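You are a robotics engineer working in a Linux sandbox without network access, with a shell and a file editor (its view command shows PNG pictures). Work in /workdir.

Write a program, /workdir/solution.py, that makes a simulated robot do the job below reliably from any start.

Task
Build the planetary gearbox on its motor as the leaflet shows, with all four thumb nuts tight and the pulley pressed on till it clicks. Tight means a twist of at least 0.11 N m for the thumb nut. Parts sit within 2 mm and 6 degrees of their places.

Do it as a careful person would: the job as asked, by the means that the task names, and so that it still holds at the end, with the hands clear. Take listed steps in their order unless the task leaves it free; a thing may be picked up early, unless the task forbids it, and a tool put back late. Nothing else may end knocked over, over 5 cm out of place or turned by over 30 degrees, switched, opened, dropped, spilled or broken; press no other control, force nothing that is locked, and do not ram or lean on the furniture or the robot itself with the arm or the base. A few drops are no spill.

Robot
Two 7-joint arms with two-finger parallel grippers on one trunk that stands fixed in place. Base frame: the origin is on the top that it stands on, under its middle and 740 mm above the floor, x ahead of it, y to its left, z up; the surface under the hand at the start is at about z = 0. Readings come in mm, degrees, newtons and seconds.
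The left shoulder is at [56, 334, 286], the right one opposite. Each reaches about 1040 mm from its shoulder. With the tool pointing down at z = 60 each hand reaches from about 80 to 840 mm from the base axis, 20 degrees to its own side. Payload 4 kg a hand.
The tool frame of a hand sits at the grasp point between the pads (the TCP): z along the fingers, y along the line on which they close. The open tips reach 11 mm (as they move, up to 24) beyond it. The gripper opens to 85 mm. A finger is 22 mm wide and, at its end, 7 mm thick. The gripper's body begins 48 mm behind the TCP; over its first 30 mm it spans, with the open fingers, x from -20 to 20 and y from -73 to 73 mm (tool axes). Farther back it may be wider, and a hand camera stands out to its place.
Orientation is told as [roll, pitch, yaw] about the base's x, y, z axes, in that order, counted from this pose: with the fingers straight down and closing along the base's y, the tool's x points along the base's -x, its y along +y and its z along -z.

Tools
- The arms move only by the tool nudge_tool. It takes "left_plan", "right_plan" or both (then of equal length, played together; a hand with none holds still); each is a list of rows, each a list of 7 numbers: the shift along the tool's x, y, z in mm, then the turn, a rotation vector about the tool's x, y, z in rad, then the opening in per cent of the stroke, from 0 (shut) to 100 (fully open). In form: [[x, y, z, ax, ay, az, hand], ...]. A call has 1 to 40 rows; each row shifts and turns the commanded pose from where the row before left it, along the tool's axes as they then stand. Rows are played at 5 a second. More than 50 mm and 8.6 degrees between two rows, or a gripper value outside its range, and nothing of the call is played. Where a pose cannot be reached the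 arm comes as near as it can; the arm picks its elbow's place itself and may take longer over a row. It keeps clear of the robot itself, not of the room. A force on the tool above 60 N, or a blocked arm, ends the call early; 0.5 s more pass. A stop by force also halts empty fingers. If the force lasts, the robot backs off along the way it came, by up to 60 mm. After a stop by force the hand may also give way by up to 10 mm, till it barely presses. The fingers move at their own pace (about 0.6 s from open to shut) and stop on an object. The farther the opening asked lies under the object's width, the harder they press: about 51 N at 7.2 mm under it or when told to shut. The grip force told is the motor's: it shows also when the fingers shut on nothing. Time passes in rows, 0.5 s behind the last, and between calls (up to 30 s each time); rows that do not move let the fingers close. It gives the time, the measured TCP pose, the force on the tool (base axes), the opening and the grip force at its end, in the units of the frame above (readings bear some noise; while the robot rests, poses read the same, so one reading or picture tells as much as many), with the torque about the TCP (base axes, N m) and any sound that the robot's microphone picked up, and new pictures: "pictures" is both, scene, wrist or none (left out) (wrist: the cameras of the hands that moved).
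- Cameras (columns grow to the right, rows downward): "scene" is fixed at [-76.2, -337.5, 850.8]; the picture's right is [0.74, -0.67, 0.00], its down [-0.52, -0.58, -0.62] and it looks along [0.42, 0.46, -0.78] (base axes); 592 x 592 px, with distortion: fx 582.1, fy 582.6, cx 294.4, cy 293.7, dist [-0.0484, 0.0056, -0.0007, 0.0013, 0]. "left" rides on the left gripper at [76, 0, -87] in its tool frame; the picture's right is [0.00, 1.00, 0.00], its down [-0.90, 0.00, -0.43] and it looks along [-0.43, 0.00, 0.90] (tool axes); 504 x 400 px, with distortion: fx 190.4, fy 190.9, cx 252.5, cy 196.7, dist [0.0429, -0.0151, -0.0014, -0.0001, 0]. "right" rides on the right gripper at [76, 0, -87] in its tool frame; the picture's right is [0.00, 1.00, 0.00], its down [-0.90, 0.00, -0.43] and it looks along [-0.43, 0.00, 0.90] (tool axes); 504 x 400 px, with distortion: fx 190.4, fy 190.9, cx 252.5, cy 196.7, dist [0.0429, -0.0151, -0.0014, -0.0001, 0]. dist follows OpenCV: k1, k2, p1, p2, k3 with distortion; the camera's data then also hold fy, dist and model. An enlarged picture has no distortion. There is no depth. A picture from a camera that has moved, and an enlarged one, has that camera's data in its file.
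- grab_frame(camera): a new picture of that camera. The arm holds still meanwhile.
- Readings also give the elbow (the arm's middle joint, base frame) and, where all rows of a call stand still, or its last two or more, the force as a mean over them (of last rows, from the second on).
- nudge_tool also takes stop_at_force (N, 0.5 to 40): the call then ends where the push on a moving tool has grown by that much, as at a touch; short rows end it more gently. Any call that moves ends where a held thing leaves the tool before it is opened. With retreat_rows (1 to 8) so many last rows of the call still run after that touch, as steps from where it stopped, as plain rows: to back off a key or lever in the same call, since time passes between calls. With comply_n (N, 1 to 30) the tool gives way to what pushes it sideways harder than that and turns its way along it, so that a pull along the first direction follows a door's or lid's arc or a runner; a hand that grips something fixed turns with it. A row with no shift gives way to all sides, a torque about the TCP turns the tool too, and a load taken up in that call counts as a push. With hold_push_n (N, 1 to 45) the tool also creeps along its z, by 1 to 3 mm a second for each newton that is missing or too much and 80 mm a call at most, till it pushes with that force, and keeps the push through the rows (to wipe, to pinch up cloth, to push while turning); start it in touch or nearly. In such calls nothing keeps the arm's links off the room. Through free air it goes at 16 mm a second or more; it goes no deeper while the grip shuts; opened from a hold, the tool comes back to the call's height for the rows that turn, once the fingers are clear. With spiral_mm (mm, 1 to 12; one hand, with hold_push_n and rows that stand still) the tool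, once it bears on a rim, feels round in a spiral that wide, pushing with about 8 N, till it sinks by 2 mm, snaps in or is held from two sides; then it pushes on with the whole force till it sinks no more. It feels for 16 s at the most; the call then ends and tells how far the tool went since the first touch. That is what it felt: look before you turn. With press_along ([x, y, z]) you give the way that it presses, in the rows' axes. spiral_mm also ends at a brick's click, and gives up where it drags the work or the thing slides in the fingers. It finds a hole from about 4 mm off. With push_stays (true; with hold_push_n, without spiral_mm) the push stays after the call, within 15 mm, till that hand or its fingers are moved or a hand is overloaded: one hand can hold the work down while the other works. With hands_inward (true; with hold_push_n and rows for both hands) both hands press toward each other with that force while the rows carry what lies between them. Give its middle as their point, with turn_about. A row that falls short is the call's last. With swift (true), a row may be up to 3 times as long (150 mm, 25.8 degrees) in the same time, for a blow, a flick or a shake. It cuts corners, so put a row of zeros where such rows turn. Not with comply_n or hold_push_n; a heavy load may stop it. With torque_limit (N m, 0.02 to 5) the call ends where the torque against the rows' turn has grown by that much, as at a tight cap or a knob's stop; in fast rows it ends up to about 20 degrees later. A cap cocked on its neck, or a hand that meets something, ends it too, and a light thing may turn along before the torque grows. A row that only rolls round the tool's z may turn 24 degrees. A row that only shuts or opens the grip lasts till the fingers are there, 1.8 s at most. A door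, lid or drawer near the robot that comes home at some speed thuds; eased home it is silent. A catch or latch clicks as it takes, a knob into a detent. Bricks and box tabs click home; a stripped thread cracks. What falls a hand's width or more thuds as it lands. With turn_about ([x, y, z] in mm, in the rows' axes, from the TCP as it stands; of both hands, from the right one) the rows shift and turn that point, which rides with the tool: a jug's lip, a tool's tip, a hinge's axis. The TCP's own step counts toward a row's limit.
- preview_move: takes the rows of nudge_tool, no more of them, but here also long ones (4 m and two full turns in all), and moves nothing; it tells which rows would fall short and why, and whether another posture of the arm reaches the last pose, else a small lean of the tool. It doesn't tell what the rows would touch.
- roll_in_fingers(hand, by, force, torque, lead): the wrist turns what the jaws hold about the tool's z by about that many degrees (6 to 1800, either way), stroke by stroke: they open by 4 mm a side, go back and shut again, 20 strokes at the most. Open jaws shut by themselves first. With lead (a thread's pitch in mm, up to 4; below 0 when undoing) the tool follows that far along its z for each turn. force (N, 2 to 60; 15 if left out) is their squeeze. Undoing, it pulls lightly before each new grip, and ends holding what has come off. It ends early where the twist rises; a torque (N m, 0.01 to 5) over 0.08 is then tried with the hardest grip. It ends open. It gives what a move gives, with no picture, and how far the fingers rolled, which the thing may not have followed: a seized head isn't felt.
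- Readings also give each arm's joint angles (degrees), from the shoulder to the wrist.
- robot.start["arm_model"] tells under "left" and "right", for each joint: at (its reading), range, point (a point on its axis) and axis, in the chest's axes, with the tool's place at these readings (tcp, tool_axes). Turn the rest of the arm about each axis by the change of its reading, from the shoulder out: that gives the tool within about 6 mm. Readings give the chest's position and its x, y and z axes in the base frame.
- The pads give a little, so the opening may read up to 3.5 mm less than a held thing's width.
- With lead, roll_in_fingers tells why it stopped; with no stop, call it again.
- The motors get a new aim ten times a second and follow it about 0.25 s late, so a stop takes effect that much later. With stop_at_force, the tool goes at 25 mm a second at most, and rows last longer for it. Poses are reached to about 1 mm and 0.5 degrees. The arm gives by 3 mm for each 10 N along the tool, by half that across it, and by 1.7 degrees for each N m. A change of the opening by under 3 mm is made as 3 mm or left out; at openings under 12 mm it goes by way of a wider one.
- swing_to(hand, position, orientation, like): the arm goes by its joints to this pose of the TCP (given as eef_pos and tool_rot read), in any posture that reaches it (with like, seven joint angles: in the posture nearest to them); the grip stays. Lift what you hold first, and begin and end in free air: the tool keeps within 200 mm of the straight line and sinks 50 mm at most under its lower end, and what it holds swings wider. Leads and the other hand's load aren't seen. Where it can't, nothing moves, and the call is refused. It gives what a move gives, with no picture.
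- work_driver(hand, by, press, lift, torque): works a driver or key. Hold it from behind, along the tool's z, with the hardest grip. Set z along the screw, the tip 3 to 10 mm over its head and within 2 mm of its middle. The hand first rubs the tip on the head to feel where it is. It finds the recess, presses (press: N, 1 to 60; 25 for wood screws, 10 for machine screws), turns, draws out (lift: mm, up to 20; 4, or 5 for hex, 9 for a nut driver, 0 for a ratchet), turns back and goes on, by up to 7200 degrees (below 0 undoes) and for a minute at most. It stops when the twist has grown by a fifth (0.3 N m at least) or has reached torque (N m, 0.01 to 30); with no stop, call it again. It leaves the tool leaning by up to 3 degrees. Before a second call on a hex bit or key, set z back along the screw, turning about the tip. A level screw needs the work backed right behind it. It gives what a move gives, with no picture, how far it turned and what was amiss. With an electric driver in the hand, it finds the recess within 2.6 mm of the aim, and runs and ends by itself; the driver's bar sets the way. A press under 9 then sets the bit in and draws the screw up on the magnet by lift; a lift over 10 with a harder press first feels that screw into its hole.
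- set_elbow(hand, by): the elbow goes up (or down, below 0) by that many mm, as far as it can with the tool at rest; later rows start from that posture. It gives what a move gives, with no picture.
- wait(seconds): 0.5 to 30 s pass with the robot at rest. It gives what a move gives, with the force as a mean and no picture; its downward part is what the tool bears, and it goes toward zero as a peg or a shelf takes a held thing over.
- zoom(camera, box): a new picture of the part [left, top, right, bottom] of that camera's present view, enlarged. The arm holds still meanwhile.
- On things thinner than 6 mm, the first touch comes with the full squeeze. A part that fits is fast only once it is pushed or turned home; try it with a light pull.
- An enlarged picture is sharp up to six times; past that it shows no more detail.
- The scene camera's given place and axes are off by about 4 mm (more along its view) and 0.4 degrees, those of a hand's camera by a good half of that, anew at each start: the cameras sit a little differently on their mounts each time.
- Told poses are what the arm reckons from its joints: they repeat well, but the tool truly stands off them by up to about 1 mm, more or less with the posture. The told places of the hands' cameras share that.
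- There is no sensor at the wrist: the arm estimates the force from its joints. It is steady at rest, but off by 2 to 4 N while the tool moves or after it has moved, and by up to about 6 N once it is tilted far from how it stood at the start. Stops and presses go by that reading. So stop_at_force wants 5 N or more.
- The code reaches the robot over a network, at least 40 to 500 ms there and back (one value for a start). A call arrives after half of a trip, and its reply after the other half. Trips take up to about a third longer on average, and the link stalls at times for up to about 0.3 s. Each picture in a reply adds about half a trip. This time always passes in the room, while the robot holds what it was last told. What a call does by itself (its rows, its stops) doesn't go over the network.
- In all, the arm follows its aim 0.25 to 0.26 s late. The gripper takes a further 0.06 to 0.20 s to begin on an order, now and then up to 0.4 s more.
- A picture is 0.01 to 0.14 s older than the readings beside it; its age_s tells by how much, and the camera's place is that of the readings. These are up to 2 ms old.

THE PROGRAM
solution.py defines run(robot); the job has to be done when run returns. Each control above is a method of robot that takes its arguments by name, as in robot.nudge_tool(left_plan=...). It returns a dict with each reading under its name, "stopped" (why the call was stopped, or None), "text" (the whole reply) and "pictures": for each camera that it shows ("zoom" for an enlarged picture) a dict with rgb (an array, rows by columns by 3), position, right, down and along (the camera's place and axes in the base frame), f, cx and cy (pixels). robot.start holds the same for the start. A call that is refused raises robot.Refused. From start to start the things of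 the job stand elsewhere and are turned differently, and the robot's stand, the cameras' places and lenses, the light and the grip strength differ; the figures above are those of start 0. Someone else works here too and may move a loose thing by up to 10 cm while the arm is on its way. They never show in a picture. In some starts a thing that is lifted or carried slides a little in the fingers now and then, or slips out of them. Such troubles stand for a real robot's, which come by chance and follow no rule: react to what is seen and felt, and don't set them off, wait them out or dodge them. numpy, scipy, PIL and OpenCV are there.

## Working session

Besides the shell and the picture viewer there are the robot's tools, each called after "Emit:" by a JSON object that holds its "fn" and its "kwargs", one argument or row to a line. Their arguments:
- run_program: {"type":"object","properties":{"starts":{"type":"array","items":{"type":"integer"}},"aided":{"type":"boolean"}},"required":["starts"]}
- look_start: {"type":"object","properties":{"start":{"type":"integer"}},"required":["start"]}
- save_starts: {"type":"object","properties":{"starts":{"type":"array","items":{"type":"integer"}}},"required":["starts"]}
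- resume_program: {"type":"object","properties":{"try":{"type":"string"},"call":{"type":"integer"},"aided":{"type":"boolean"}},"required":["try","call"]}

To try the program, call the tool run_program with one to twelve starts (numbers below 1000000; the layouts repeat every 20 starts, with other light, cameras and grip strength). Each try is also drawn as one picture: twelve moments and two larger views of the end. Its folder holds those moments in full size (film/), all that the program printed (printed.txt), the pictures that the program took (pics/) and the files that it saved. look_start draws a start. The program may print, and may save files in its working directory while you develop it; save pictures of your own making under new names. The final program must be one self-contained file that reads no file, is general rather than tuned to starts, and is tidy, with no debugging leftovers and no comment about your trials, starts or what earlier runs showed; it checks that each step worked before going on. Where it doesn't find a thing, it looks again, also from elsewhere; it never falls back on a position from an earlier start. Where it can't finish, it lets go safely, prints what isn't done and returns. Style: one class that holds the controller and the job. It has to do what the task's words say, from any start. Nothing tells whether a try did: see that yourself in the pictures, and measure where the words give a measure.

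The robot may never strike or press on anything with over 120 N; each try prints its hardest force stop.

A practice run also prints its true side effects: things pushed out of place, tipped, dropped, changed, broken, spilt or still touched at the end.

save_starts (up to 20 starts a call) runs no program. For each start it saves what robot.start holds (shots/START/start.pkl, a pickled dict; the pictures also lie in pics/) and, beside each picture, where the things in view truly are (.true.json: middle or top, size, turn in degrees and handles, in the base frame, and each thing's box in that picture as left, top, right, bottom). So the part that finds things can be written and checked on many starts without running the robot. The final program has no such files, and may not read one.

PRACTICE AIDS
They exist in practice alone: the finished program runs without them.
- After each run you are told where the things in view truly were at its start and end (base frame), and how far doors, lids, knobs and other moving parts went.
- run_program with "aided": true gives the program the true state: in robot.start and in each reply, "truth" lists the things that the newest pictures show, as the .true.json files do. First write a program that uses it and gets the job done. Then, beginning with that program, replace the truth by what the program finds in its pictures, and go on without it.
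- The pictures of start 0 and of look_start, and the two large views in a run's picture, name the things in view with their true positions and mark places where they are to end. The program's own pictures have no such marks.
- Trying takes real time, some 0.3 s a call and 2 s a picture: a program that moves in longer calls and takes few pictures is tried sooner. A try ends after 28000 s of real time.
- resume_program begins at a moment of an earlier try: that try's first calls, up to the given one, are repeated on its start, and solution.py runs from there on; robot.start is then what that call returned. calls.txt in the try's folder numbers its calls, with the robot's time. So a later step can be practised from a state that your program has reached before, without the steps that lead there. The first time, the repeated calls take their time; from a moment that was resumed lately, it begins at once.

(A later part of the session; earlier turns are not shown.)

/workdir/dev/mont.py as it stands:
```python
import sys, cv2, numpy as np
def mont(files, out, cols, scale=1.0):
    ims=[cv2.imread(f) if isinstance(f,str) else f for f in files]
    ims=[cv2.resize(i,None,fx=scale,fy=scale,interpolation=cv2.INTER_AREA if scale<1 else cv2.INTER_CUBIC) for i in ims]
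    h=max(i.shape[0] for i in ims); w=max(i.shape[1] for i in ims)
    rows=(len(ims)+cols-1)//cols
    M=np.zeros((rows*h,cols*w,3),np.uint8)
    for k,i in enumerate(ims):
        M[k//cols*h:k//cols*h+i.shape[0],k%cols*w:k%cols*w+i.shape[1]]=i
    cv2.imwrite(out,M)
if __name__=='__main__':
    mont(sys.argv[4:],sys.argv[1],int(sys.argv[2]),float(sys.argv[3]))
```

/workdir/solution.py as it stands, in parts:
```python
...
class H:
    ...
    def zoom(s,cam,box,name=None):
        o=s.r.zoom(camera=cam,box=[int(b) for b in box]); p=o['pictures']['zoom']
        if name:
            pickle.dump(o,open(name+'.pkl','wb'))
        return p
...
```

View /workdir/dev/m.png

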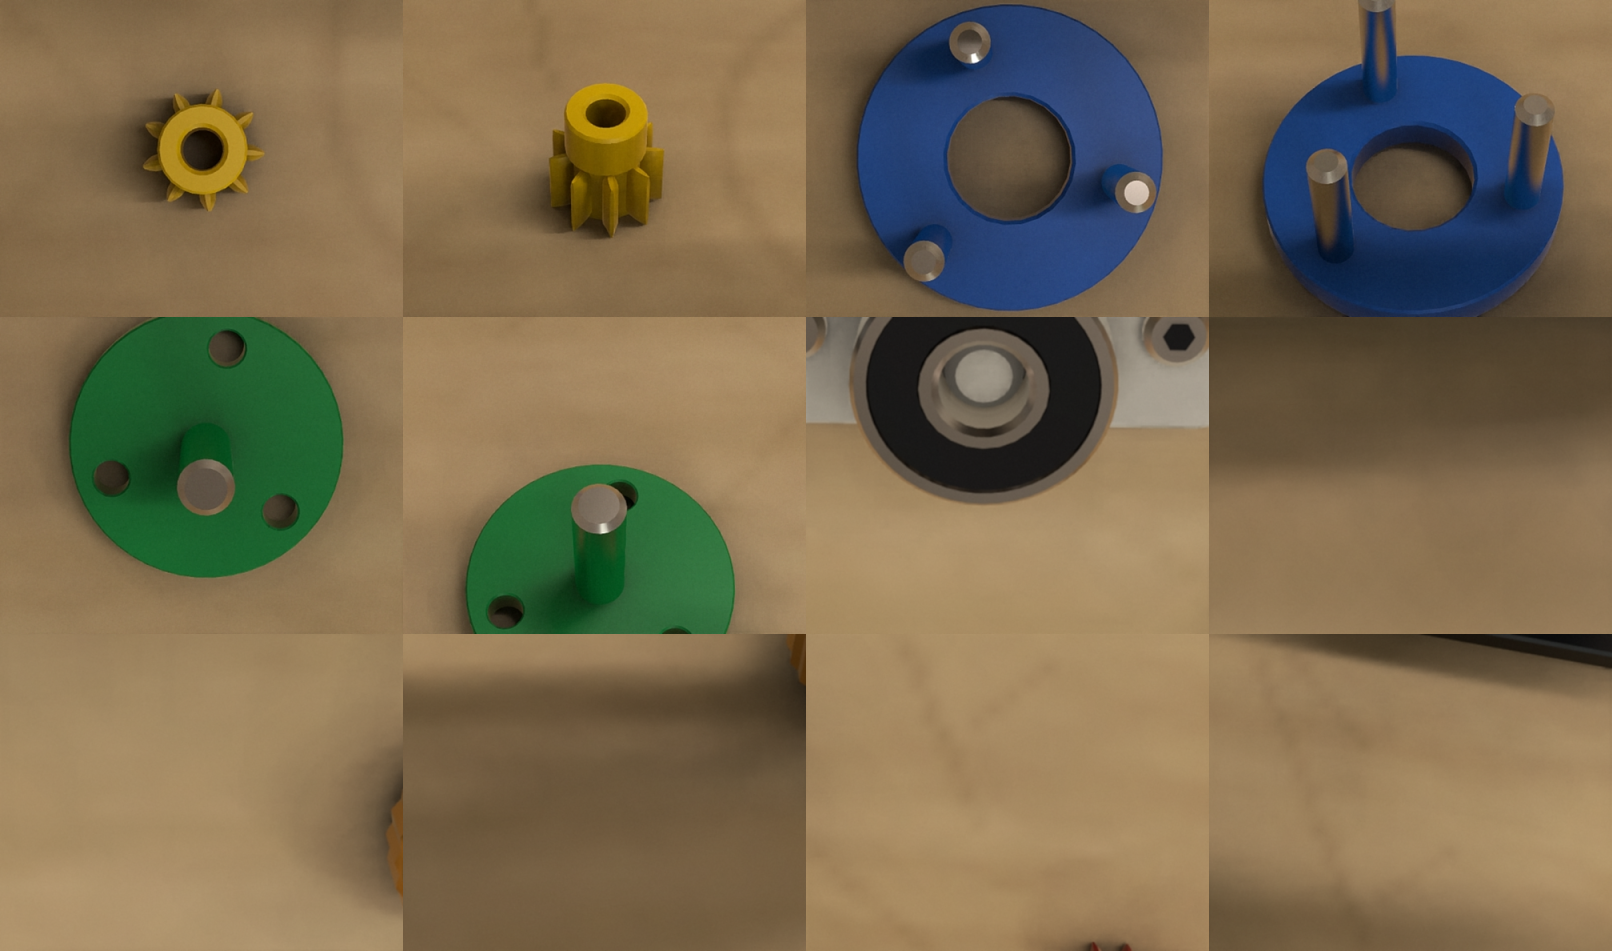

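View /workdir/runs/004_start13/film.png

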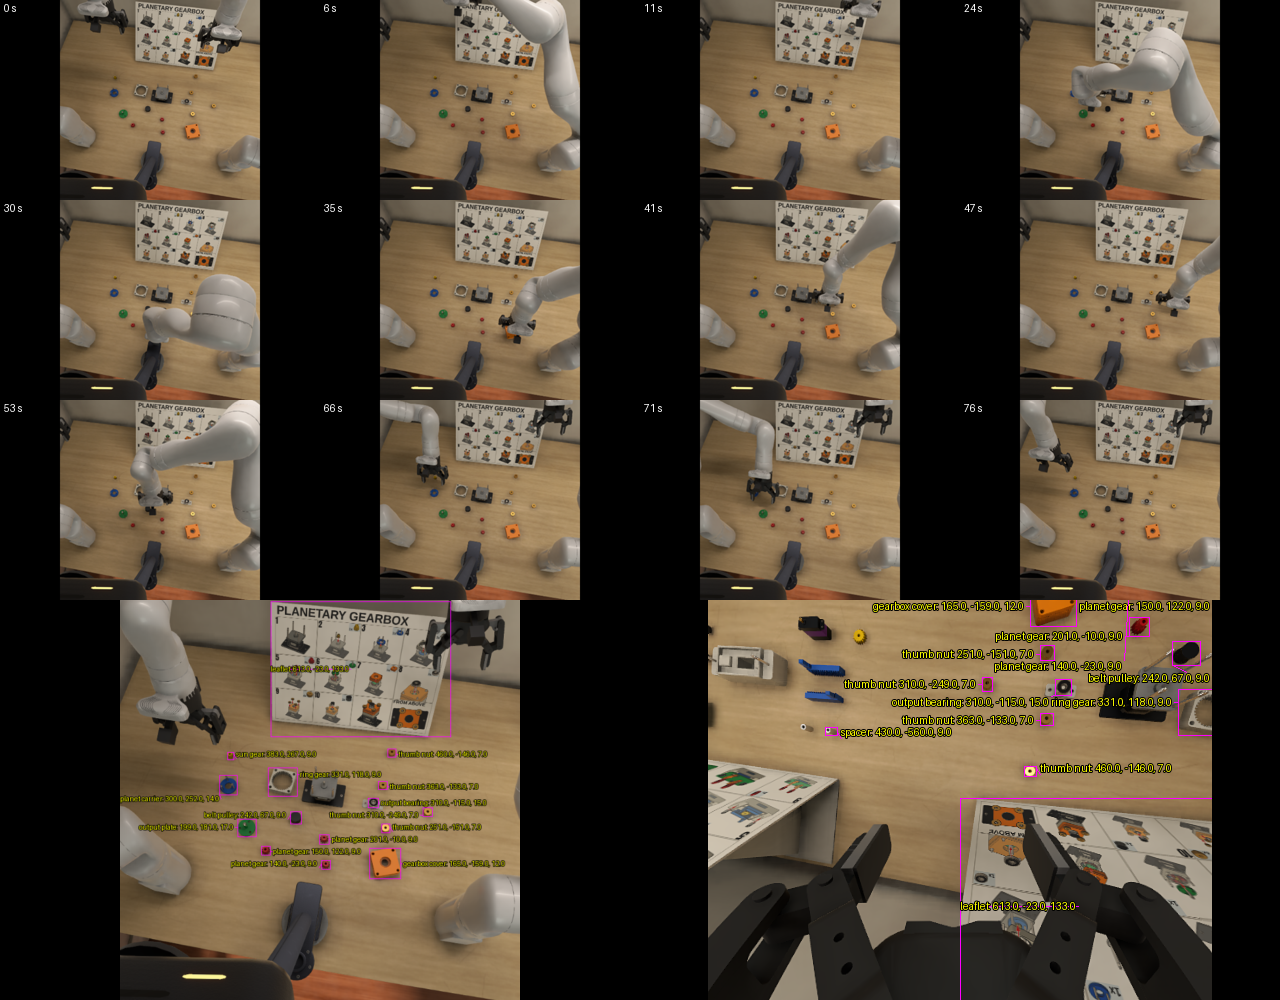

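```bash
cd /workdir; python3 dev/mont.py dev/m.png 4 0.8 shots/{7,8,9,10,11,12,14,15,16,17,18,19}/pics/000_scene.png
```

```text
(no output)
```

View /workdir/dev/m.png

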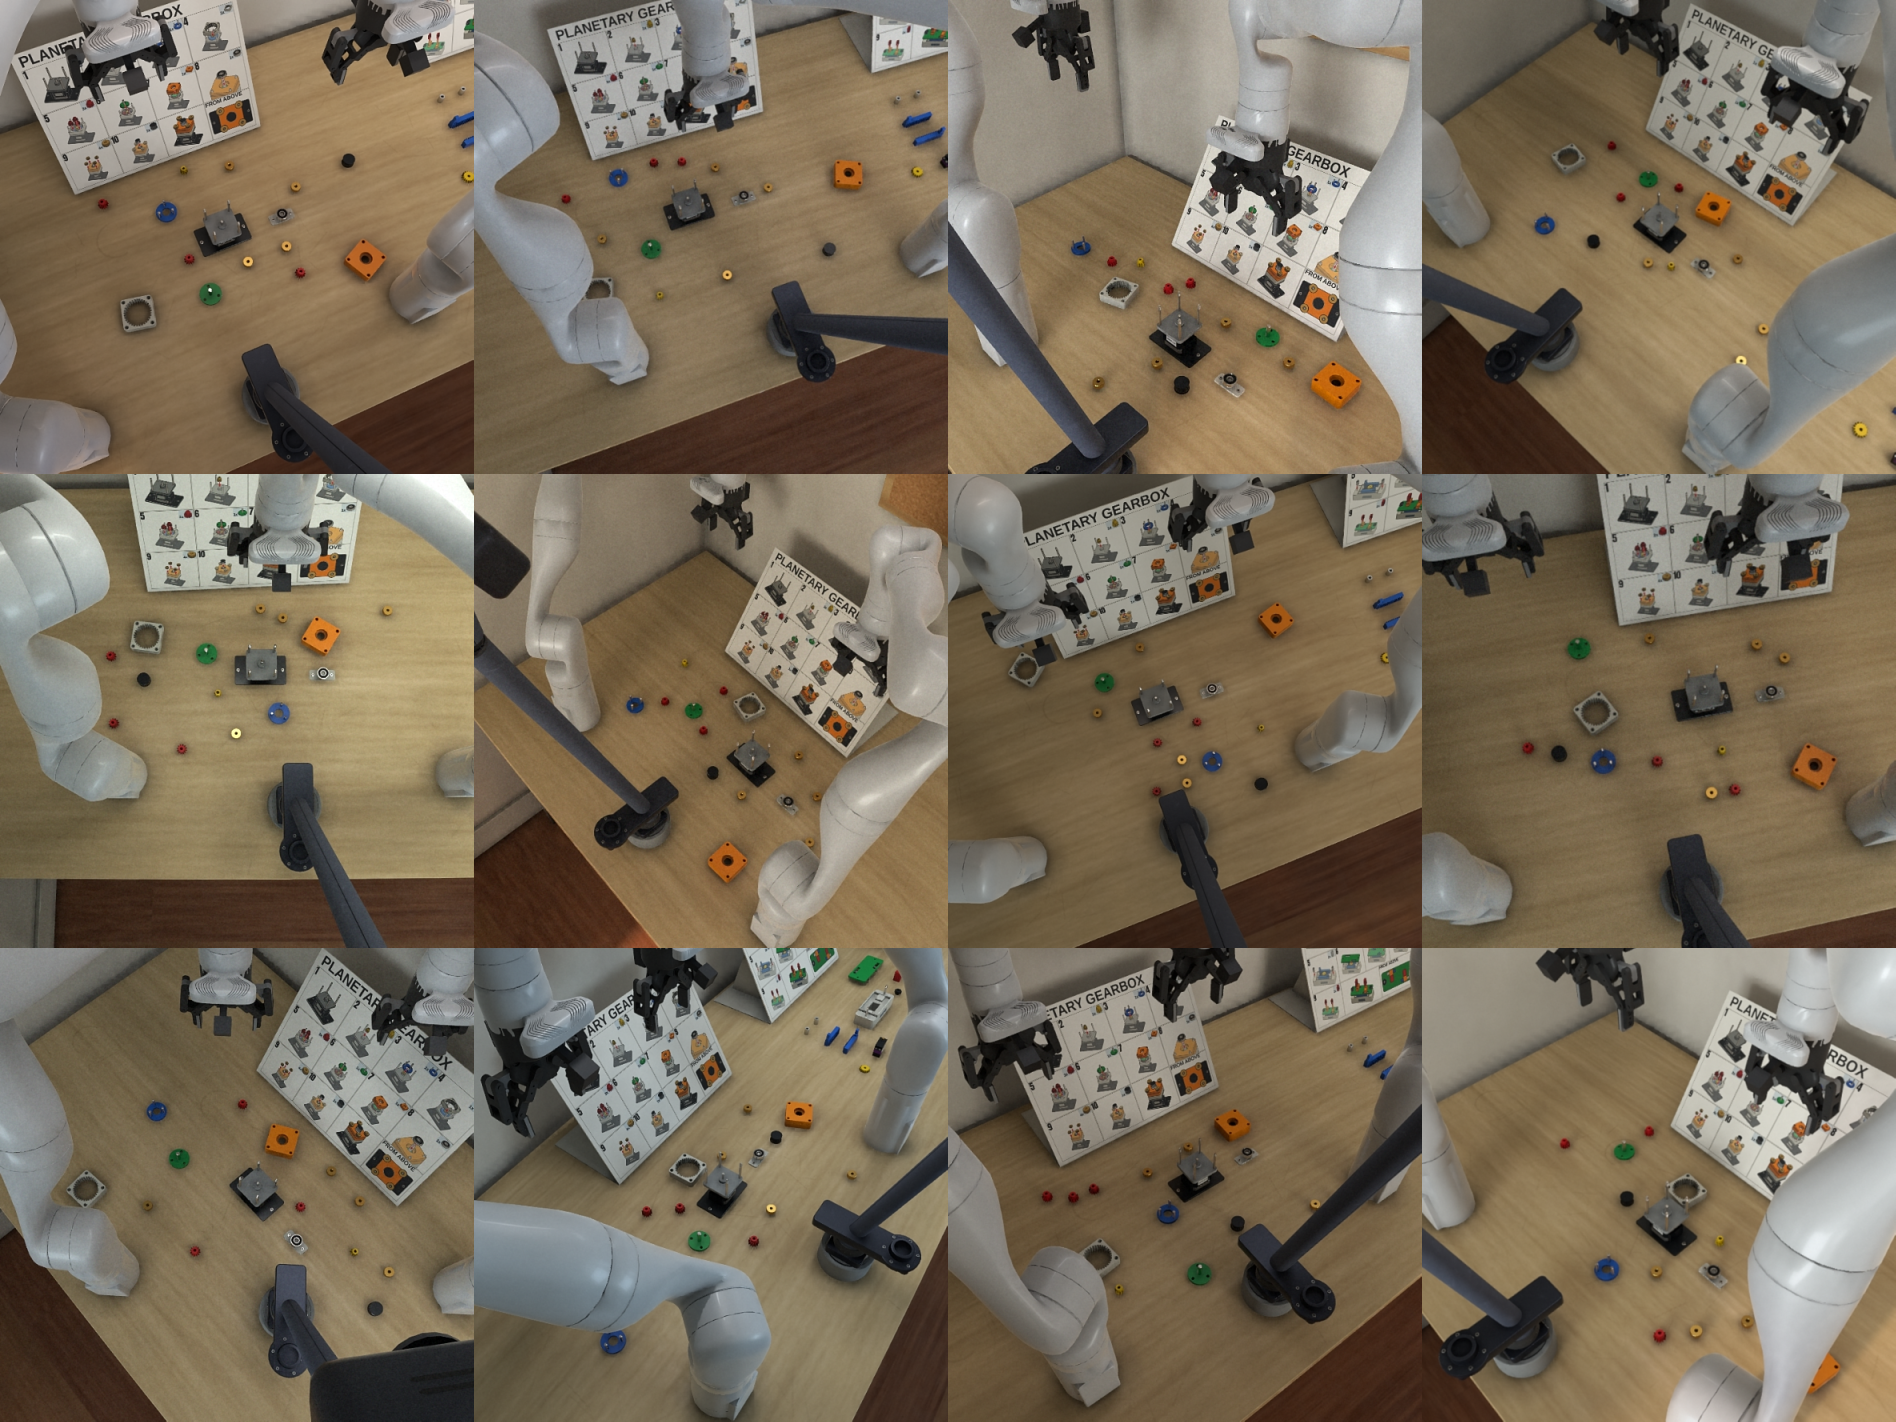

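```bash
cd /workdir; cat > dev/geo.py <<'E'
import numpy as np, cv2, pickle, json
def cam(s,c='scene'): return pickle.load(open(f'/workdir/shots/{s}/start.pkl','rb'))['pictures'][c]
def ray(p,uv):
    K=np.array([[p['f'],0,p['cx']],[0,p.get('fy',p['f']),p['cy']],[0,0,1.]])
    d=np.array(p.get('dist',np.zeros(5)),float)
    x,y=cv2.undistortPoints(np.array([[uv]],float),K,d)[0,0]
    v=p['along']+x*p['right']+y*p['down']; return p['position'],v/np.linalg.norm(v)
def tri(rays):
    A=sum(np.eye(3)-np.outer(d,d) for o,d in rays); b=sum((np.eye(3)-np.outer(d,d))@o for o,d in rays)
    X=np.linalg.solve(A,b)
    return X,[round(float(np.linalg.norm(np.cross(X-o,d))),2) for o,d in rays]
def onz(r,z):
    o,d=r; return o+d*(z-o[2])/d[2]
def truth(s):
    th={}
    for c in ('scene','left','right'):
        for t in json.load(open(f'/workdir/shots/{s}/pics/000_{c}.true.json'))['things']:
            th[(t['name'],tuple(t['centre']))]=t
    return list(th.values())
E
python3 - <<'E'
import sys; sys.path.insert(0,'dev')
from geo import *
np.set_printoptions(precision=1,suppress=True)
print('ring',tri([ray(cam(11),(371,473)),ray(cam(17),(537,378.5)),ray(cam(12),(170.5,443))]))
print('FL',tri([ray(cam(11),(355,364)),ray(cam(17),(427,338)),ray(cam(12),(235.5,380.5))]))
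print('FR',tri([ray(cam(11),(390,363)),ray(cam(17),(440,317)),ray(cam(12),(255.5,398))]))
print('polefoot',tri([ray(cam(11),(372,420)),ray(cam(17),(490,352)),ray(cam(12),(209,414)),ray(cam(0),(165,459))]))
# head in start 16 / 12
print('corner0',onz(ray(cam(0),(265,105)),0),'corner5',onz(ray(cam(5),(884-592,670-592)),0),'corner2',onz(ray(cam(2),(900-592,143)),0))
# pole direction
for s,uv in ((0,(0,361)),(1,(0,530)),(4,(500,592)),(6,(592,230))):
    o,d=ray(cam(s),uv); 
    for z in (300,400,500,600): print(s,z,onz((o,d),z),end='; ')
    print()
for s in range(20):
    T={t['name']:t for t in truth(s)}
    b=np.array(T['output bearing']['centre'][:2]); a=np.radians(T['output bearing']['yaw']+90)
    Rm=np.array([[np.cos(a),-np.sin(a)],[np.sin(a),np.cos(a)]])
    m=b+Rm@[0,115]
    loc=np.array([(np.array(t['centre'][:2])-m)@Rm for t in truth(s) if t['name'] not in('leaflet','spacer','pinion')])
    P=np.array([t['centre'][:2] for t in truth(s) if t['name'] not in('leaflet','spacer','pinion')])
    dL=np.linalg.norm(P-[60,330],axis=1); dR=np.linalg.norm(P-[60,-330],axis=1)
    D=np.linalg.norm(P[:,None]-P[None],axis=2)+np.eye(len(P))*1e3
    print(s,'motor',m,'leaf',(np.array(T['leaflet']['centre'][:2])-m)@Rm,'range',loc.min(0),loc.max(0),'minr',np.linalg.norm(loc,axis=1).min().round(),'near base',np.sort(np.minimum(dL,dR))[:3].round(),'trunk',np.linalg.norm(P,axis=1).min().round(),'gap',D.min().round())
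E
```

```text
ring (array([-81.2,   6.5, 108.9]), [3.13, 4.78, 1.71])
FL (array([ 69.4,  26.1, 100. ]), [3.72, 2.4, 1.58])
FR (array([ 71.8, -21.1,  97.6]), [5.23, 4.34, 2.85])
polefoot (array([ -6.6,   4.7, 112.6]), [1.38, 10.21, 2.15, 7.71])
corner0 [730.1 670.9   0. ] corner5 [712.  595.8   0. ] corner2 [727.4 615.5   0. ]
0 300 [-93.3 138.1 300. ]; 0 400 [-90.2  51.7 400. ]; 0 500 [-87.1 -34.6 500. ]; 0 600 [ -84.  -120.9  600. ]; 
1 300 [-112.3   51.6  300. ]; 1 400 [-92.8  16.1 400. ]; 1 500 [-73.3 -19.5 500. ]; 1 600 [-53.8 -55.1 600. ]; 
4 300 [-220.8 -111.4  300. ]; 4 400 [-196.6  -83.7  400. ]; 4 500 [-172.3  -56.1  500. ]; 4 600 [-148.1  -28.5  600. ]; 
6 300 [ -39.5 -397.2  300. ]; 6 400 [ -64.7 -270.6  400. ]; 6 500 [ -89.8 -144.   500. ]; 6 600 [-115.   -17.4  600. ]; 
0 motor [310.  50.] leaf [306. -28.] range [-170. -304.] [138. 306.] minr 103.0 near base [147. 173. 195.] trunk 176.0 gap 57.0
1 motor [310.   0.] leaf [277. -19.] range [-156. -326.] [137. 272.] minr 82.0 near base [248. 263. 263.] trunk 155.0 gap 66.0
2 motor [310.   0.] leaf [298. -19.] range [-132. -259.] [167. 373.] minr 98.0 near base [120. 238. 262.] trunk 218.0 gap 61.0
3 motor [ 310. -100.] leaf [298. -36.] range [-210. -313.] [142. 385.] minr 95.0 near base [191. 197. 201.] trunk 170.0 gap 53.0
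4 motor [260.  50.] leaf [299.  10.] range [-134. -241.] [150. 248.] minr 89.0 near base [ 93. 176. 188.] trunk 149.0 gap 53.0
5 motor [310.   0.] leaf [251. -33.] range [-236. -198.] [110. 324.] minr 51.0 near base [137. 191. 242.] trunk 130.0 gap 65.0
6 motor [ 310. -200.] leaf [300.  64.] range [-151. -241.] [122. 368.] minr 70.0 near base [116. 192. 219.] trunk 192.0 gap 61.0
7 motor [310. -50.] leaf [306.  49.] range [-150. -296.] [173. 218.] minr 66.0 near base [115. 221. 236.] trunk 217.0 gap 58.0
8 motor [310. 100.] leaf [298. -32.] range [-177. -356.] [151. 260.] minr 115.0 near base [141. 145. 201.] trunk 173.0 gap 60.0
9 motor [260. 100.] leaf [301.  15.] range [-151. -247.] [137. 363.] minr 55.0 near base [193. 223. 270.] trunk 180.0 gap 48.0
10 motor [310.   0.] leaf [299.  10.] range [-142. -287.] [123. 293.] minr 72.0 near base [148. 165. 225.] trunk 226.0 gap 47.0
11 motor [260.  50.] leaf [283.  37.] range [-151. -253.] [138. 313.] minr 83.0 near base [104. 124. 192.] trunk 177.0 gap 50.0
12 motor [260. -50.] leaf [285.  83.] range [-189. -209.] [115. 331.] minr 71.0 near base [131. 155. 182.] trunk 188.0 gap 65.0
13 motor [310.   0.] leaf [296. -22.] range [-170. -249.] [150. 267.] minr 95.0 near base [201. 204. 227.] trunk 142.0 gap 56.0
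14 motor [260. -50.] leaf [285. -38.] range [-230. -311.] [189. 256.] minr 79.0 near base [127. 146. 228.] trunk 97.0 gap 50.0
15 motor [ 310. -100.] leaf [284. -79.] range [-161. -158.] [157. 330.] minr 89.0 near base [128. 237. 251.] trunk 165.0 gap 41.0
16 motor [219.3  63.3] leaf [298.4   9.5] range [-243.2 -308.7] [154.9 290.2] minr 89.0 near base [135. 144. 158.] trunk 139.0 gap 71.0
17 motor [260.   0.] leaf [291. -97.] range [-188. -269.] [151. 371.] minr 94.0 near base [146. 195. 197.] trunk 167.0 gap 67.0
18 motor [260. -50.] leaf [299.  10.] range [-178. -142.] [148. 277.] minr 92.0 near base [141. 146. 201.] trunk 127.0 gap 44.0
19 motor [310.   0.] leaf [298. -14.] range [-145. -331.] [160. 310.] minr 82.0 near base [221. 222. 237.] trunk 186.0 gap 58.0
```

```bash
cd /workdir; python3 - <<'E'
import pickle, numpy as np
from scipy.spatial.transform import Rotation as Rot
np.set_printoptions(precision=2,suppress=True,linewidth=200)
for s in (0,4,16):
  st=pickle.load(open(f'shots/{s}/start.pkl','rb'))
  for h in('left','right'):
    m=st['arm_model'][h]
    R=np.eye(3);t=np.zeros(3);P=[];A=[]
    for i in range(7):
        a=R@m['axis'][i];p=R@m['point'][i]+t
        Ri=Rot.from_rotvec(a/np.linalg.norm(a)*np.radians(-m['at'][i])).as_matrix()
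        R=Ri@R;t=Ri@(t-p)+p;P.append(p);A.append(a)
    print(s,h,np.array(P).tolist().__class__, np.array(P).round(1).tolist(),np.array(A).round(2).tolist(),R@m['tcp']+t,(R@np.array(m['tool_axes']).T).T.round(3).tolist(),m['range'])
E
```

```text
0 left <class 'list'> [[60.0, 330.0, -128.3], [60.1, 335.4, 0.0], [60.0, 341.7, 210.4], [59.9, 335.4, 420.7], [59.9, 329.0, 629.3], [59.9, 328.9, 735.2], [59.9, 328.7, 902.7]] [[0.0, 0.0, -1.0], [-0.0, 1.0, 0.0], [0.0, -0.0, 1.0], [0.0, 1.0, -0.0], [0.0, 0.0, 1.0], [-0.0, 1.0, -0.0], [0.0, 0.0, 1.0]] [  59.9   328.66 1044.66] [[-1.0, -0.0, 0.0], [0.0, -1.0, 0.0], [0.0, 0.0, 1.0]] [[-175.0, 175.0], [-126.0, 126.0], [-175.0, 175.0], [2.0, 145.0], [-175.0, 175.0], [-117.0, 117.0], [-175.0, 175.0]]
0 right <class 'list'> [[60.0, -330.0, -128.3], [60.0, -335.4, 0.0], [60.0, -341.7, 210.4], [60.0, -335.4, 420.7], [59.9, -329.0, 629.2], [60.0, -328.8, 735.1], [60.0, -328.7, 902.5]] [[0.0, 0.0, 1.0], [-0.0, 1.0, 0.0], [-0.0, 0.0, -1.0], [0.0, 1.0, -0.0], [0.0, -0.0, -1.0], [0.0, 1.0, 0.0], [0.0, 0.0, -1.0]] [  59.96 -328.74 1044.58] [[-1.0, 0.0, -0.0], [-0.0, -1.0, -0.0], [-0.0, -0.0, 1.0]] [[-175.0, 175.0], [-126.0, 126.0], [-175.0, 175.0], [2.0, 145.0], [-175.0, 175.0], [-117.0, 117.0], [-175.0, 175.0]]
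4 left <class 'list'> [[60.0, 330.0, -128.3], [60.0, 335.3, 0.0], [60.0, 341.7, 210.4], [60.0, 335.4, 420.8], [60.0, 329.0, 629.2], [60.0, 328.8, 735.1], [60.0, 328.7, 902.5]] [[0.0, 0.0, -1.0], [0.0, 1.0, 0.0], [-0.0, -0.0, 1.0], [-0.0, 1.0, 0.0], [0.0, -0.0, 1.0], [-0.0, 1.0, 0.0], [0.0, -0.0, 1.0]] [  60.1   328.68 1044.59] [[-1.0, -0.0, 0.0], [0.0, -1.0, -0.0], [0.0, -0.0, 1.0]] [[-175.0, 175.0], [-126.0, 126.0], [-175.0, 175.0], [2.0, 145.0], [-175.0, 175.0], [-117.0, 117.0], [-175.0, 175.0]]
4 right <class 'list'> [[60.0, -330.0, -128.3], [60.1, -335.4, 0.0], [60.0, -341.8, 210.4], [60.0, -335.4, 420.7], [60.0, -329.0, 629.2], [60.0, -328.8, 735.1], [60.0, -328.6, 902.6]] [[0.0, 0.0, 1.0], [0.0, 1.0, 0.0], [-0.0, 0.0, -1.0], [0.0, 1.0, -0.0], [-0.0, -0.0, -1.0], [0.0, 1.0, -0.0], [-0.0, -0.0, -1.0]] [  60.05 -328.62 1044.55] [[-1.0, -0.0, 0.0], [0.0, -1.0, 0.0], [0.0, 0.0, 1.0]] [[-175.0, 175.0], [-126.0, 126.0], [-175.0, 175.0], [2.0, 145.0], [-175.0, 175.0], [-117.0, 117.0], [-175.0, 175.0]]
16 left <class 'list'> [[60.0, 330.0, -128.3], [60.0, 335.4, -0.0], [60.0, 341.8, 210.4], [60.1, 335.4, 420.8], [60.1, 329.0, 629.2], [60.1, 328.9, 735.1], [60.0, 328.7, 902.6]] [[0.0, 0.0, -1.0], [0.0, 1.0, 0.0], [-0.0, 0.0, 1.0], [-0.0, 1.0, -0.0], [-0.0, 0.0, 1.0], [-0.0, 1.0, -0.0], [-0.0, -0.0, 1.0]] [  59.93  328.56 1044.57] [[-1.0, -0.0, -0.0], [0.0, -1.0, -0.0], [-0.0, -0.0, 1.0]] [[-175.0, 175.0], [-126.0, 126.0], [-175.0, 175.0], [2.0, 145.0], [-175.0, 175.0], [-117.0, 117.0], [-175.0, 175.0]]
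16 right <class 'list'> [[60.0, -330.0, -128.3], [60.0, -335.4, 0.0], [59.9, -341.8, 210.4], [59.9, -335.4, 420.8], [59.9, -329.0, 629.2], [59.9, -328.9, 735.2], [59.9, -328.7, 902.7]] [[0.0, 0.0, 1.0], [-0.0, 1.0, 0.0], [0.0, -0.0, -1.0], [-0.0, 1.0, -0.0], [0.0, -0.0, -1.0], [-0.0, 1.0, 0.0], [0.0, 0.0, -1.0]] [  59.93 -328.72 1044.79] [[-1.0, -0.0, -0.0], [0.0, -1.0, -0.0], [-0.0, -0.0, 1.0]] [[-175.0, 175.0], [-126.0, 126.0], [-175.0, 175.0], [2.0, 145.0], [-175.0, 175.0], [-117.0, 117.0], [-175.0, 175.0]]
```

```bash
cd /workdir; cat > dev/base.py <<'E'
import numpy as np, cv2, pickle, time
from scipy.spatial.transform import Rotation as Rot
np.set_printoptions(precision=2,suppress=True,linewidth=200)
DOWN=np.diag([-1.,1.,-1.])
def rpy(r): return Rot.from_euler('xyz',r,degrees=True).as_matrix()@DOWN
def torpy(R): return Rot.from_matrix(R@DOWN).as_euler('xyz',degrees=True)
def Rz(a): return Rot.from_euler('z',a,degrees=True).as_matrix()
def Ry(a): return Rot.from_euler('y',a,degrees=True).as_matrix()
def wrap(a,p=360): return (a+p/2)%p-p/2
def ik(hand,p,R):
    s=1 if hand=='left' else -1
    v=p-309.5*R[:,2]-[60,330*s,286]; d=np.linalg.norm(v)
    c=(d*d-420.8**2-314.4**2)/(2*420.8*314.4)
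    if abs(c)>1: return None
    q4=np.arccos(c); psi=np.degrees(np.arctan2(v[1],v[0]))
    q2=np.degrees(np.arccos(v[2]/d)-np.arctan2(314.4*np.sin(q4),420.8+314.4*c)); q4=np.degrees(q4)
    a,b,g=Rot.from_matrix((Rz(psi)@Ry(q2+q4)).T@R@Rz(180)).as_euler('ZYZ',degrees=True)
    return np.array([-s*psi,q2,0,q4,s*a,b,s*g])
class H:
    def __init__(s,robot):
        s.r=robot; s.last=robot.start; s.n=0; s.p={}; s.R={}
        for h in('left','right'): s.sync(h)
        s.g={h:min(100,robot.start[h+'_width']/0.85) for h in('left','right')}
        s.t0=time.time()
    def pos(s,h): return np.array(s.last[h+'_eef_pos'],float)
    def sync(s,h):
        s.p[h]=s.pos(h); s.R[h]=rpy(s.last[h+'_tool_rot'])
    def rows(s,h,p,R,g=None,step=40,ang=8):
        p0,R0=s.p[h],s.R[h]
        g=s.g[h] if g is None else g
        rv=Rot.from_matrix(R0.T@R).as_rotvec()
        n=int(max(1,np.ceil(np.linalg.norm(p-p0)/step),np.ceil(np.degrees(np.linalg.norm(rv))/ang)))
        out=[];Rc=R0
        for i in range(n):
            out.append([*map(float,Rc.T@(p-p0)/n),*map(float,rv/n),float(g)])
            Rc=Rc@Rot.from_rotvec(rv/n).as_matrix()
        s.p[h],s.R[h],s.g[h]=np.array(p,float),R,g
        return out
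    def go(s,h,p,r=None,g=None,step=40,ang=8,still=0,**k):
        R=s.R[h] if r is None else (rpy(r) if np.ndim(r)==1 else r)
        rows=s.rows(h,np.array(p,float),R,g,step,ang)
        rows+= [[0,0,0,0,0,0,s.g[h]]]*still
        while rows:
            s.last=s.r.nudge_tool(**{h+'_plan':rows[:40]},**k); rows=rows[40:]
            if s.last['stopped']: break
        s.show(h)
        if s.last['stopped'] or np.linalg.norm(s.pos(h)-s.p[h])>15: s.sync(h)
        return s.last
    def swing(s,h,p,r):
        p=np.array(p,float); R=rpy(r) if np.ndim(r)==1 else r
        q=ik(h,p,R)
        s.last=s.r.swing_to(hand=h,position=p.tolist(),orientation=torpy(R).tolist(),like=np.clip(q,-175,175).tolist())
        s.p[h],s.R[h]=p,R
        print('swing',q.round(0),end=' '); s.show(h)
        if s.last['stopped']: s.sync(h)
    def show(s,h):
        l=s.last
        print('t',l['t'],h[0],'cmd',s.p[h].round(1),'err',(s.pos(h)-s.p[h]).round(1),l[h+'_tool_rot'],'F',l[h+'_contact_force'],'T',l[h+'_wrist_torque'],'w',l[h+'_width'],l[h+'_grip_force'],'J',np.round(l[h+'_joint angles']).astype(int),l['stopped'] or '')
    def shot(s,h,P,r,name):
        R=rpy(s.last[h+'_tool_rot']); d=R.T@(np.array(P,float)-s.pos(h))-[76,0,-87]
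        z=d@[-.431,0,.902]; u=252+190.4*d[1]/z; v=197+190.4*(d@[-.902,0,-.431])/z
        a=190.4*r/z
        o=s.r.zoom(camera=h,box=[int(u-a),int(v-a),int(u+a+1),int(v+a+1)])
        o['tool']=(s.pos(h),R)
        pickle.dump(o,open(name+'.pkl','wb'))
        return o['pictures']['zoom']
E
cat dev/base.py > solution.py; cat >> solution.py <<'E'
def run(robot):
    h=H(robot)
    h.swing('left',[350,310,300],[0,0,-90])
    h.swing('right',[310,0,160],[0,0,-90])
    print(h.last['text'])
    M=np.array([310,0,60])
    for k,(yaw,back,z) in enumerate([(-90,0,140),(-90,76,140),(-30,0,140),(-30,40,180),(-180,0,140),(-180,76,140),(110,0,140),(110,-40,140)]):
        R=rpy([0,0,yaw]); h.swing('right',np.array([310,0,z])-R[:,0]*back,R)
        h.shot('right',M,55,f'motor{k}')
    h.swing('right',[310,0,160],[0,0,-90])
    print('small steps')
    for d in ([0,0,-10],[0,0,-10],[.3,0,0],[.3,0,0],[.3,0,0],[-.3,0,0],[-.3,0,0],[0,.3,0],[0,.3,0],[0,.3,0],[0,-.3,0],[0,-.3,0],[0,0,-5],[0,0,-5],[0,0,0],[0,0,10]):
        h.go('right',h.p['right']+d,step=3,still=1)
    print('yaw')
    h.go('right',h.p['right'],[0,0,-170]); h.go('right',h.p['right'],[0,0,-10]); h.go('right',h.p['right'],[0,0,-90])
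    h.go('right',[350,-250,160],[0,0,-40]); h.go('right',[200,100,160],[0,0,-140]); h.go('right',[310,0,160],[0,0,-90])
    parts={'ring':(331,118,9),'planet':(201,-10,9),'cover':(165,-159,12),'bearing':(310,-115,15),'nut':(310,-249,7),'pulley':(242,67,9),'sun':(383,267,9),'carrier':(300,252,14),'plate':(199,181,17)}
    for n,P in parts.items():
        hand='left' if n in('sun','carrier','plate') else 'right'
        if n=='sun': h.swing('right',[350,-310,300],[0,0,-180])
        r=48 if n in('ring','cover') else 32 if n in ('carrier','plate','bearing') else 22
        P=np.array(P,float)
        psi=np.degrees(np.arctan2(P[1]-(330 if hand=='left' else -330),P[0]-60))
        for k,(dy,back,z) in enumerate([(-90,0,110),(90,76,110),(90,-50,110)]):
            R=rpy([0,0,psi+180+dy]); p=np.array([P[0],P[1],z if n!='cover' else 160])-R[:,0]*back
            if n in('ring','pulley','bearing','planet'): p[2]=125
            h.swing(hand,p,R); h.shot(hand,P,r,f'{n}{k}')
    h.swing('left',[250,50,150],[0,0,0])
    o=robot.grab_frame(camera='scene'); pickle.dump(o,open('hand0.pkl','wb'))
    h.swing('left',[250,50,150],[0,0,90])
    o=robot.grab_frame(camera='scene'); pickle.dump(o,open('hand1.pkl','wb'))
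    print('real',time.time()-h.t0)
E
```

```text
(no output)
```

Emit:
{"fn": "run_program", "kwargs": {
  "starts": [13]
}}

```text
start 13: the program ran to its end; ended at 302 s after 100 calls; force stops 0; side effects: none; picture: runs/005_start13/film.png
truly, at the start (base frame, mm): sun gear middle [383.0, 267.0, 9.0], turned -134.0 degrees; planet carrier middle [300.0, 252.0, 14.0], turned 168.0 degrees; ring gear middle [331.0, 118.0, 9.0], turned 85.0 degrees; planet gear middle [201.0, -10.0, 9.0], turned 106.0 degrees; planet gear middle [150.0, 122.0, 9.0], turned -64.0 degrees; planet gear middle [140.0, -23.0, 9.0], turned 9.0 degrees; output plate middle [199.0, 181.0, 17.0], turned -101.0 degrees; gearbox cover middle [165.0, -159.0, 12.0], turned 109.0 degrees; output bearing middle [310.0, -115.0, 15.0], turned -90.0 degrees; thumb nut middle [310.0, -249.0, 7.0], turned 126.0 degrees; thumb nut middle [363.0, -133.0, 7.0], turned -38.0 degrees; thumb nut middle [460.0, -146.0, 7.0], turned -133.0 degrees; thumb nut middle [251.0, -151.0, 7.0], turned -135.0 degrees; belt pulley middle [242.0, 67.0, 9.0], turned -9.0 degrees; leaflet middle [606.0, -22.0, 133.0], turned -89.0 degrees
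truly, at the end (base frame, mm): sun gear middle [383.0, 267.0, 9.0], turned -134.0 degrees; planet carrier middle [300.0, 252.0, 14.0], turned 168.0 degrees; ring gear middle [331.0, 118.0, 9.0], turned 85.0 degrees; planet gear middle [201.0, -10.0, 9.0], turned 106.0 degrees; planet gear middle [150.0, 122.0, 9.0], turned -64.0 degrees; planet gear middle [140.0, -23.0, 9.0], turned 9.0 degrees; output plate middle [199.0, 181.0, 17.0], turned -101.0 degrees; gearbox cover middle [165.0, -159.0, 12.0], turned 109.0 degrees; output bearing middle [310.0, -115.0, 15.0], turned -90.0 degrees; thumb nut middle [310.0, -249.0, 7.0], turned 126.0 degrees; thumb nut middle [363.0, -133.0, 7.0], turned -38.0 degrees; thumb nut middle [460.0, -146.0, 7.0], turned -133.0 degrees; thumb nut middle [251.0, -151.0, 7.0], turned -135.0 degrees; belt pulley middle [242.0, 67.0, 9.0], turned -9.0 degrees; leaflet middle [606.0, -22.0, 133.0], turned -89.0 degrees; pinion middle [240.0, -515.0, 4.0], turned -90.0 degrees
 J [ 72  30   0 103   0  46  84] 
swing [  4.  -1.   0. 109.  -0.  72.  -4.] t 218.3 r cmd [ 350. -310.  300.] err [-0.1 -0.4  0. ] [-0.2, 0.1, 179.9] F [0.7, 0.7, 0.2] T [-0.25, 0.12, -0.05] w 85.2 0.0 J [ 11  -2   8 109   0  72  -4] 
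swing [ 11.  21.   0. 124.   0.  34.  90.] t 228.2 l cmd [383. 267. 110.] err [ 0.   0.5 -0.1] [0.1, -0.1, 78.9] F [0.7, 0.4, 0.5] T [-0.07, 0.29, 0.12] w 85.2 0.1 J [  9  21  -2 124   1  35  89] 
swing [  24.   22.    0.  123.   -0.   35. -103.] t 238.7 l cmd [368.5 192.4 110. ] err [ 0.3 -0.4 -0.5] [0.1, 0.0, -101.4] F [-0.1, 0.4, 0.2] T [-0.08, 0.17, 0.05] w 85.2 0.0 J [  26   22    3  123   -2   35 -101] 
swing [  2.  21.   0. 124.   0.  35. -81.] t 240.6 l cmd [392.6 316.1 110. ] err [-0.5  0.3 -0.1] [0.2, 0.0, -100.8] F [-1.1, -2.8, 1.6] T [0.49, -0.17, 0.03] w 85.2 0.1 J [  4  21   2 124  -2  35 -80] 
swing [ 18.  14.   0. 137.   0.  29.  90.] t 249.9 l cmd [300. 252. 110.] err [0.6 0.  0. ] [-0.1, -0.1, 72.0] F [0.6, 0.5, -0.4] T [0.11, 0.4, 0.01] w 85.2 0.0 J [ 16  14  -3 137   2  29  88] 
swing [  35.   15.    0.  135.    0.   30. -107.] t 260.6 l cmd [276.5 179.7 110. ] err [-0.7  0.2 -0.3] [0.1, 0.0, -108.1] F [0.7, -0.6, -1.2] T [0.13, 0.27, 0.07] w 85.2 0.1 J [  36   15    1  136    0   30 -106] 
swing [  7.  14.   0. 136.   0.  29. -79.] t 262.9 l cmd [315.5 299.6 110. ] err [ 0.1 -0.1 -0.1] [0.1, 0.1, -108.1] F [0.3, -1.1, 2.5] T [0.15, -0.03, -0.02] w 85.2 0.0 J [  8  14   2 137  -1  29 -78] 
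swing [ 47.   9.   0. 145.   0.  26.  90.] t 272.2 l cmd [199. 181. 110.] err [-0.2  0.2  0. ] [0.2, -0.1, 43.3] F [1.1, -0.5, 1.2] T [0.13, 0.3, 0.04] w 85.2 0.2 J [ 46   9  -1 145   1  26  89] 
swing [  67.   10.    0.  143.    0.   27. -110.] t 283.1 l cmd [143.4 129.2 110. ] err [ 0.6 -0.5 -0.5] [0.2, 0.1, -137.1] F [-0.5, 0.4, 1.0] T [-0.02, 0.16, 0.09] w 85.2 0.0 J [  67   10    0  143    0   27 -110] 
swing [ 33.  10.   0. 144.  -0.  26. -76.] t 285.6 l cmd [235.6 215.1 110. ] err [-0.4 -0.2  0.3] [0.1, 0.0, -137.2] F [-1.3, -1.9, 1.6] T [0.37, -0.17, 0.09] w 85.2 0.0 J [ 35   9   3 144  -1  26 -74] 
swing [ 56.  17.   0. 120.   0.  43. 124.] t 296.4 l cmd [250.  50. 150.] err [-0.2  0.2  0.2] [0.1, -0.2, -0.1] F [-1.1, 0.7, 0.2] T [0.15, 0.02, -0.13] w 85.2 0.0 J [ 55  17  -2 120   1  43 123] 
swing [ 56.  17.   0. 120.  -0.  43.  34.] t 301.8 l cmd [250.  50. 150.] err [ 0.2  0.2 -0.2] [0.0, -0.2, 89.7] F [-0.3, -1.3, -0.5] T [0.07, 0.13, 0.0] w 85.2 0.1 J [ 57  17   1 120   0  44  35] 
real 137.88940811157227
```

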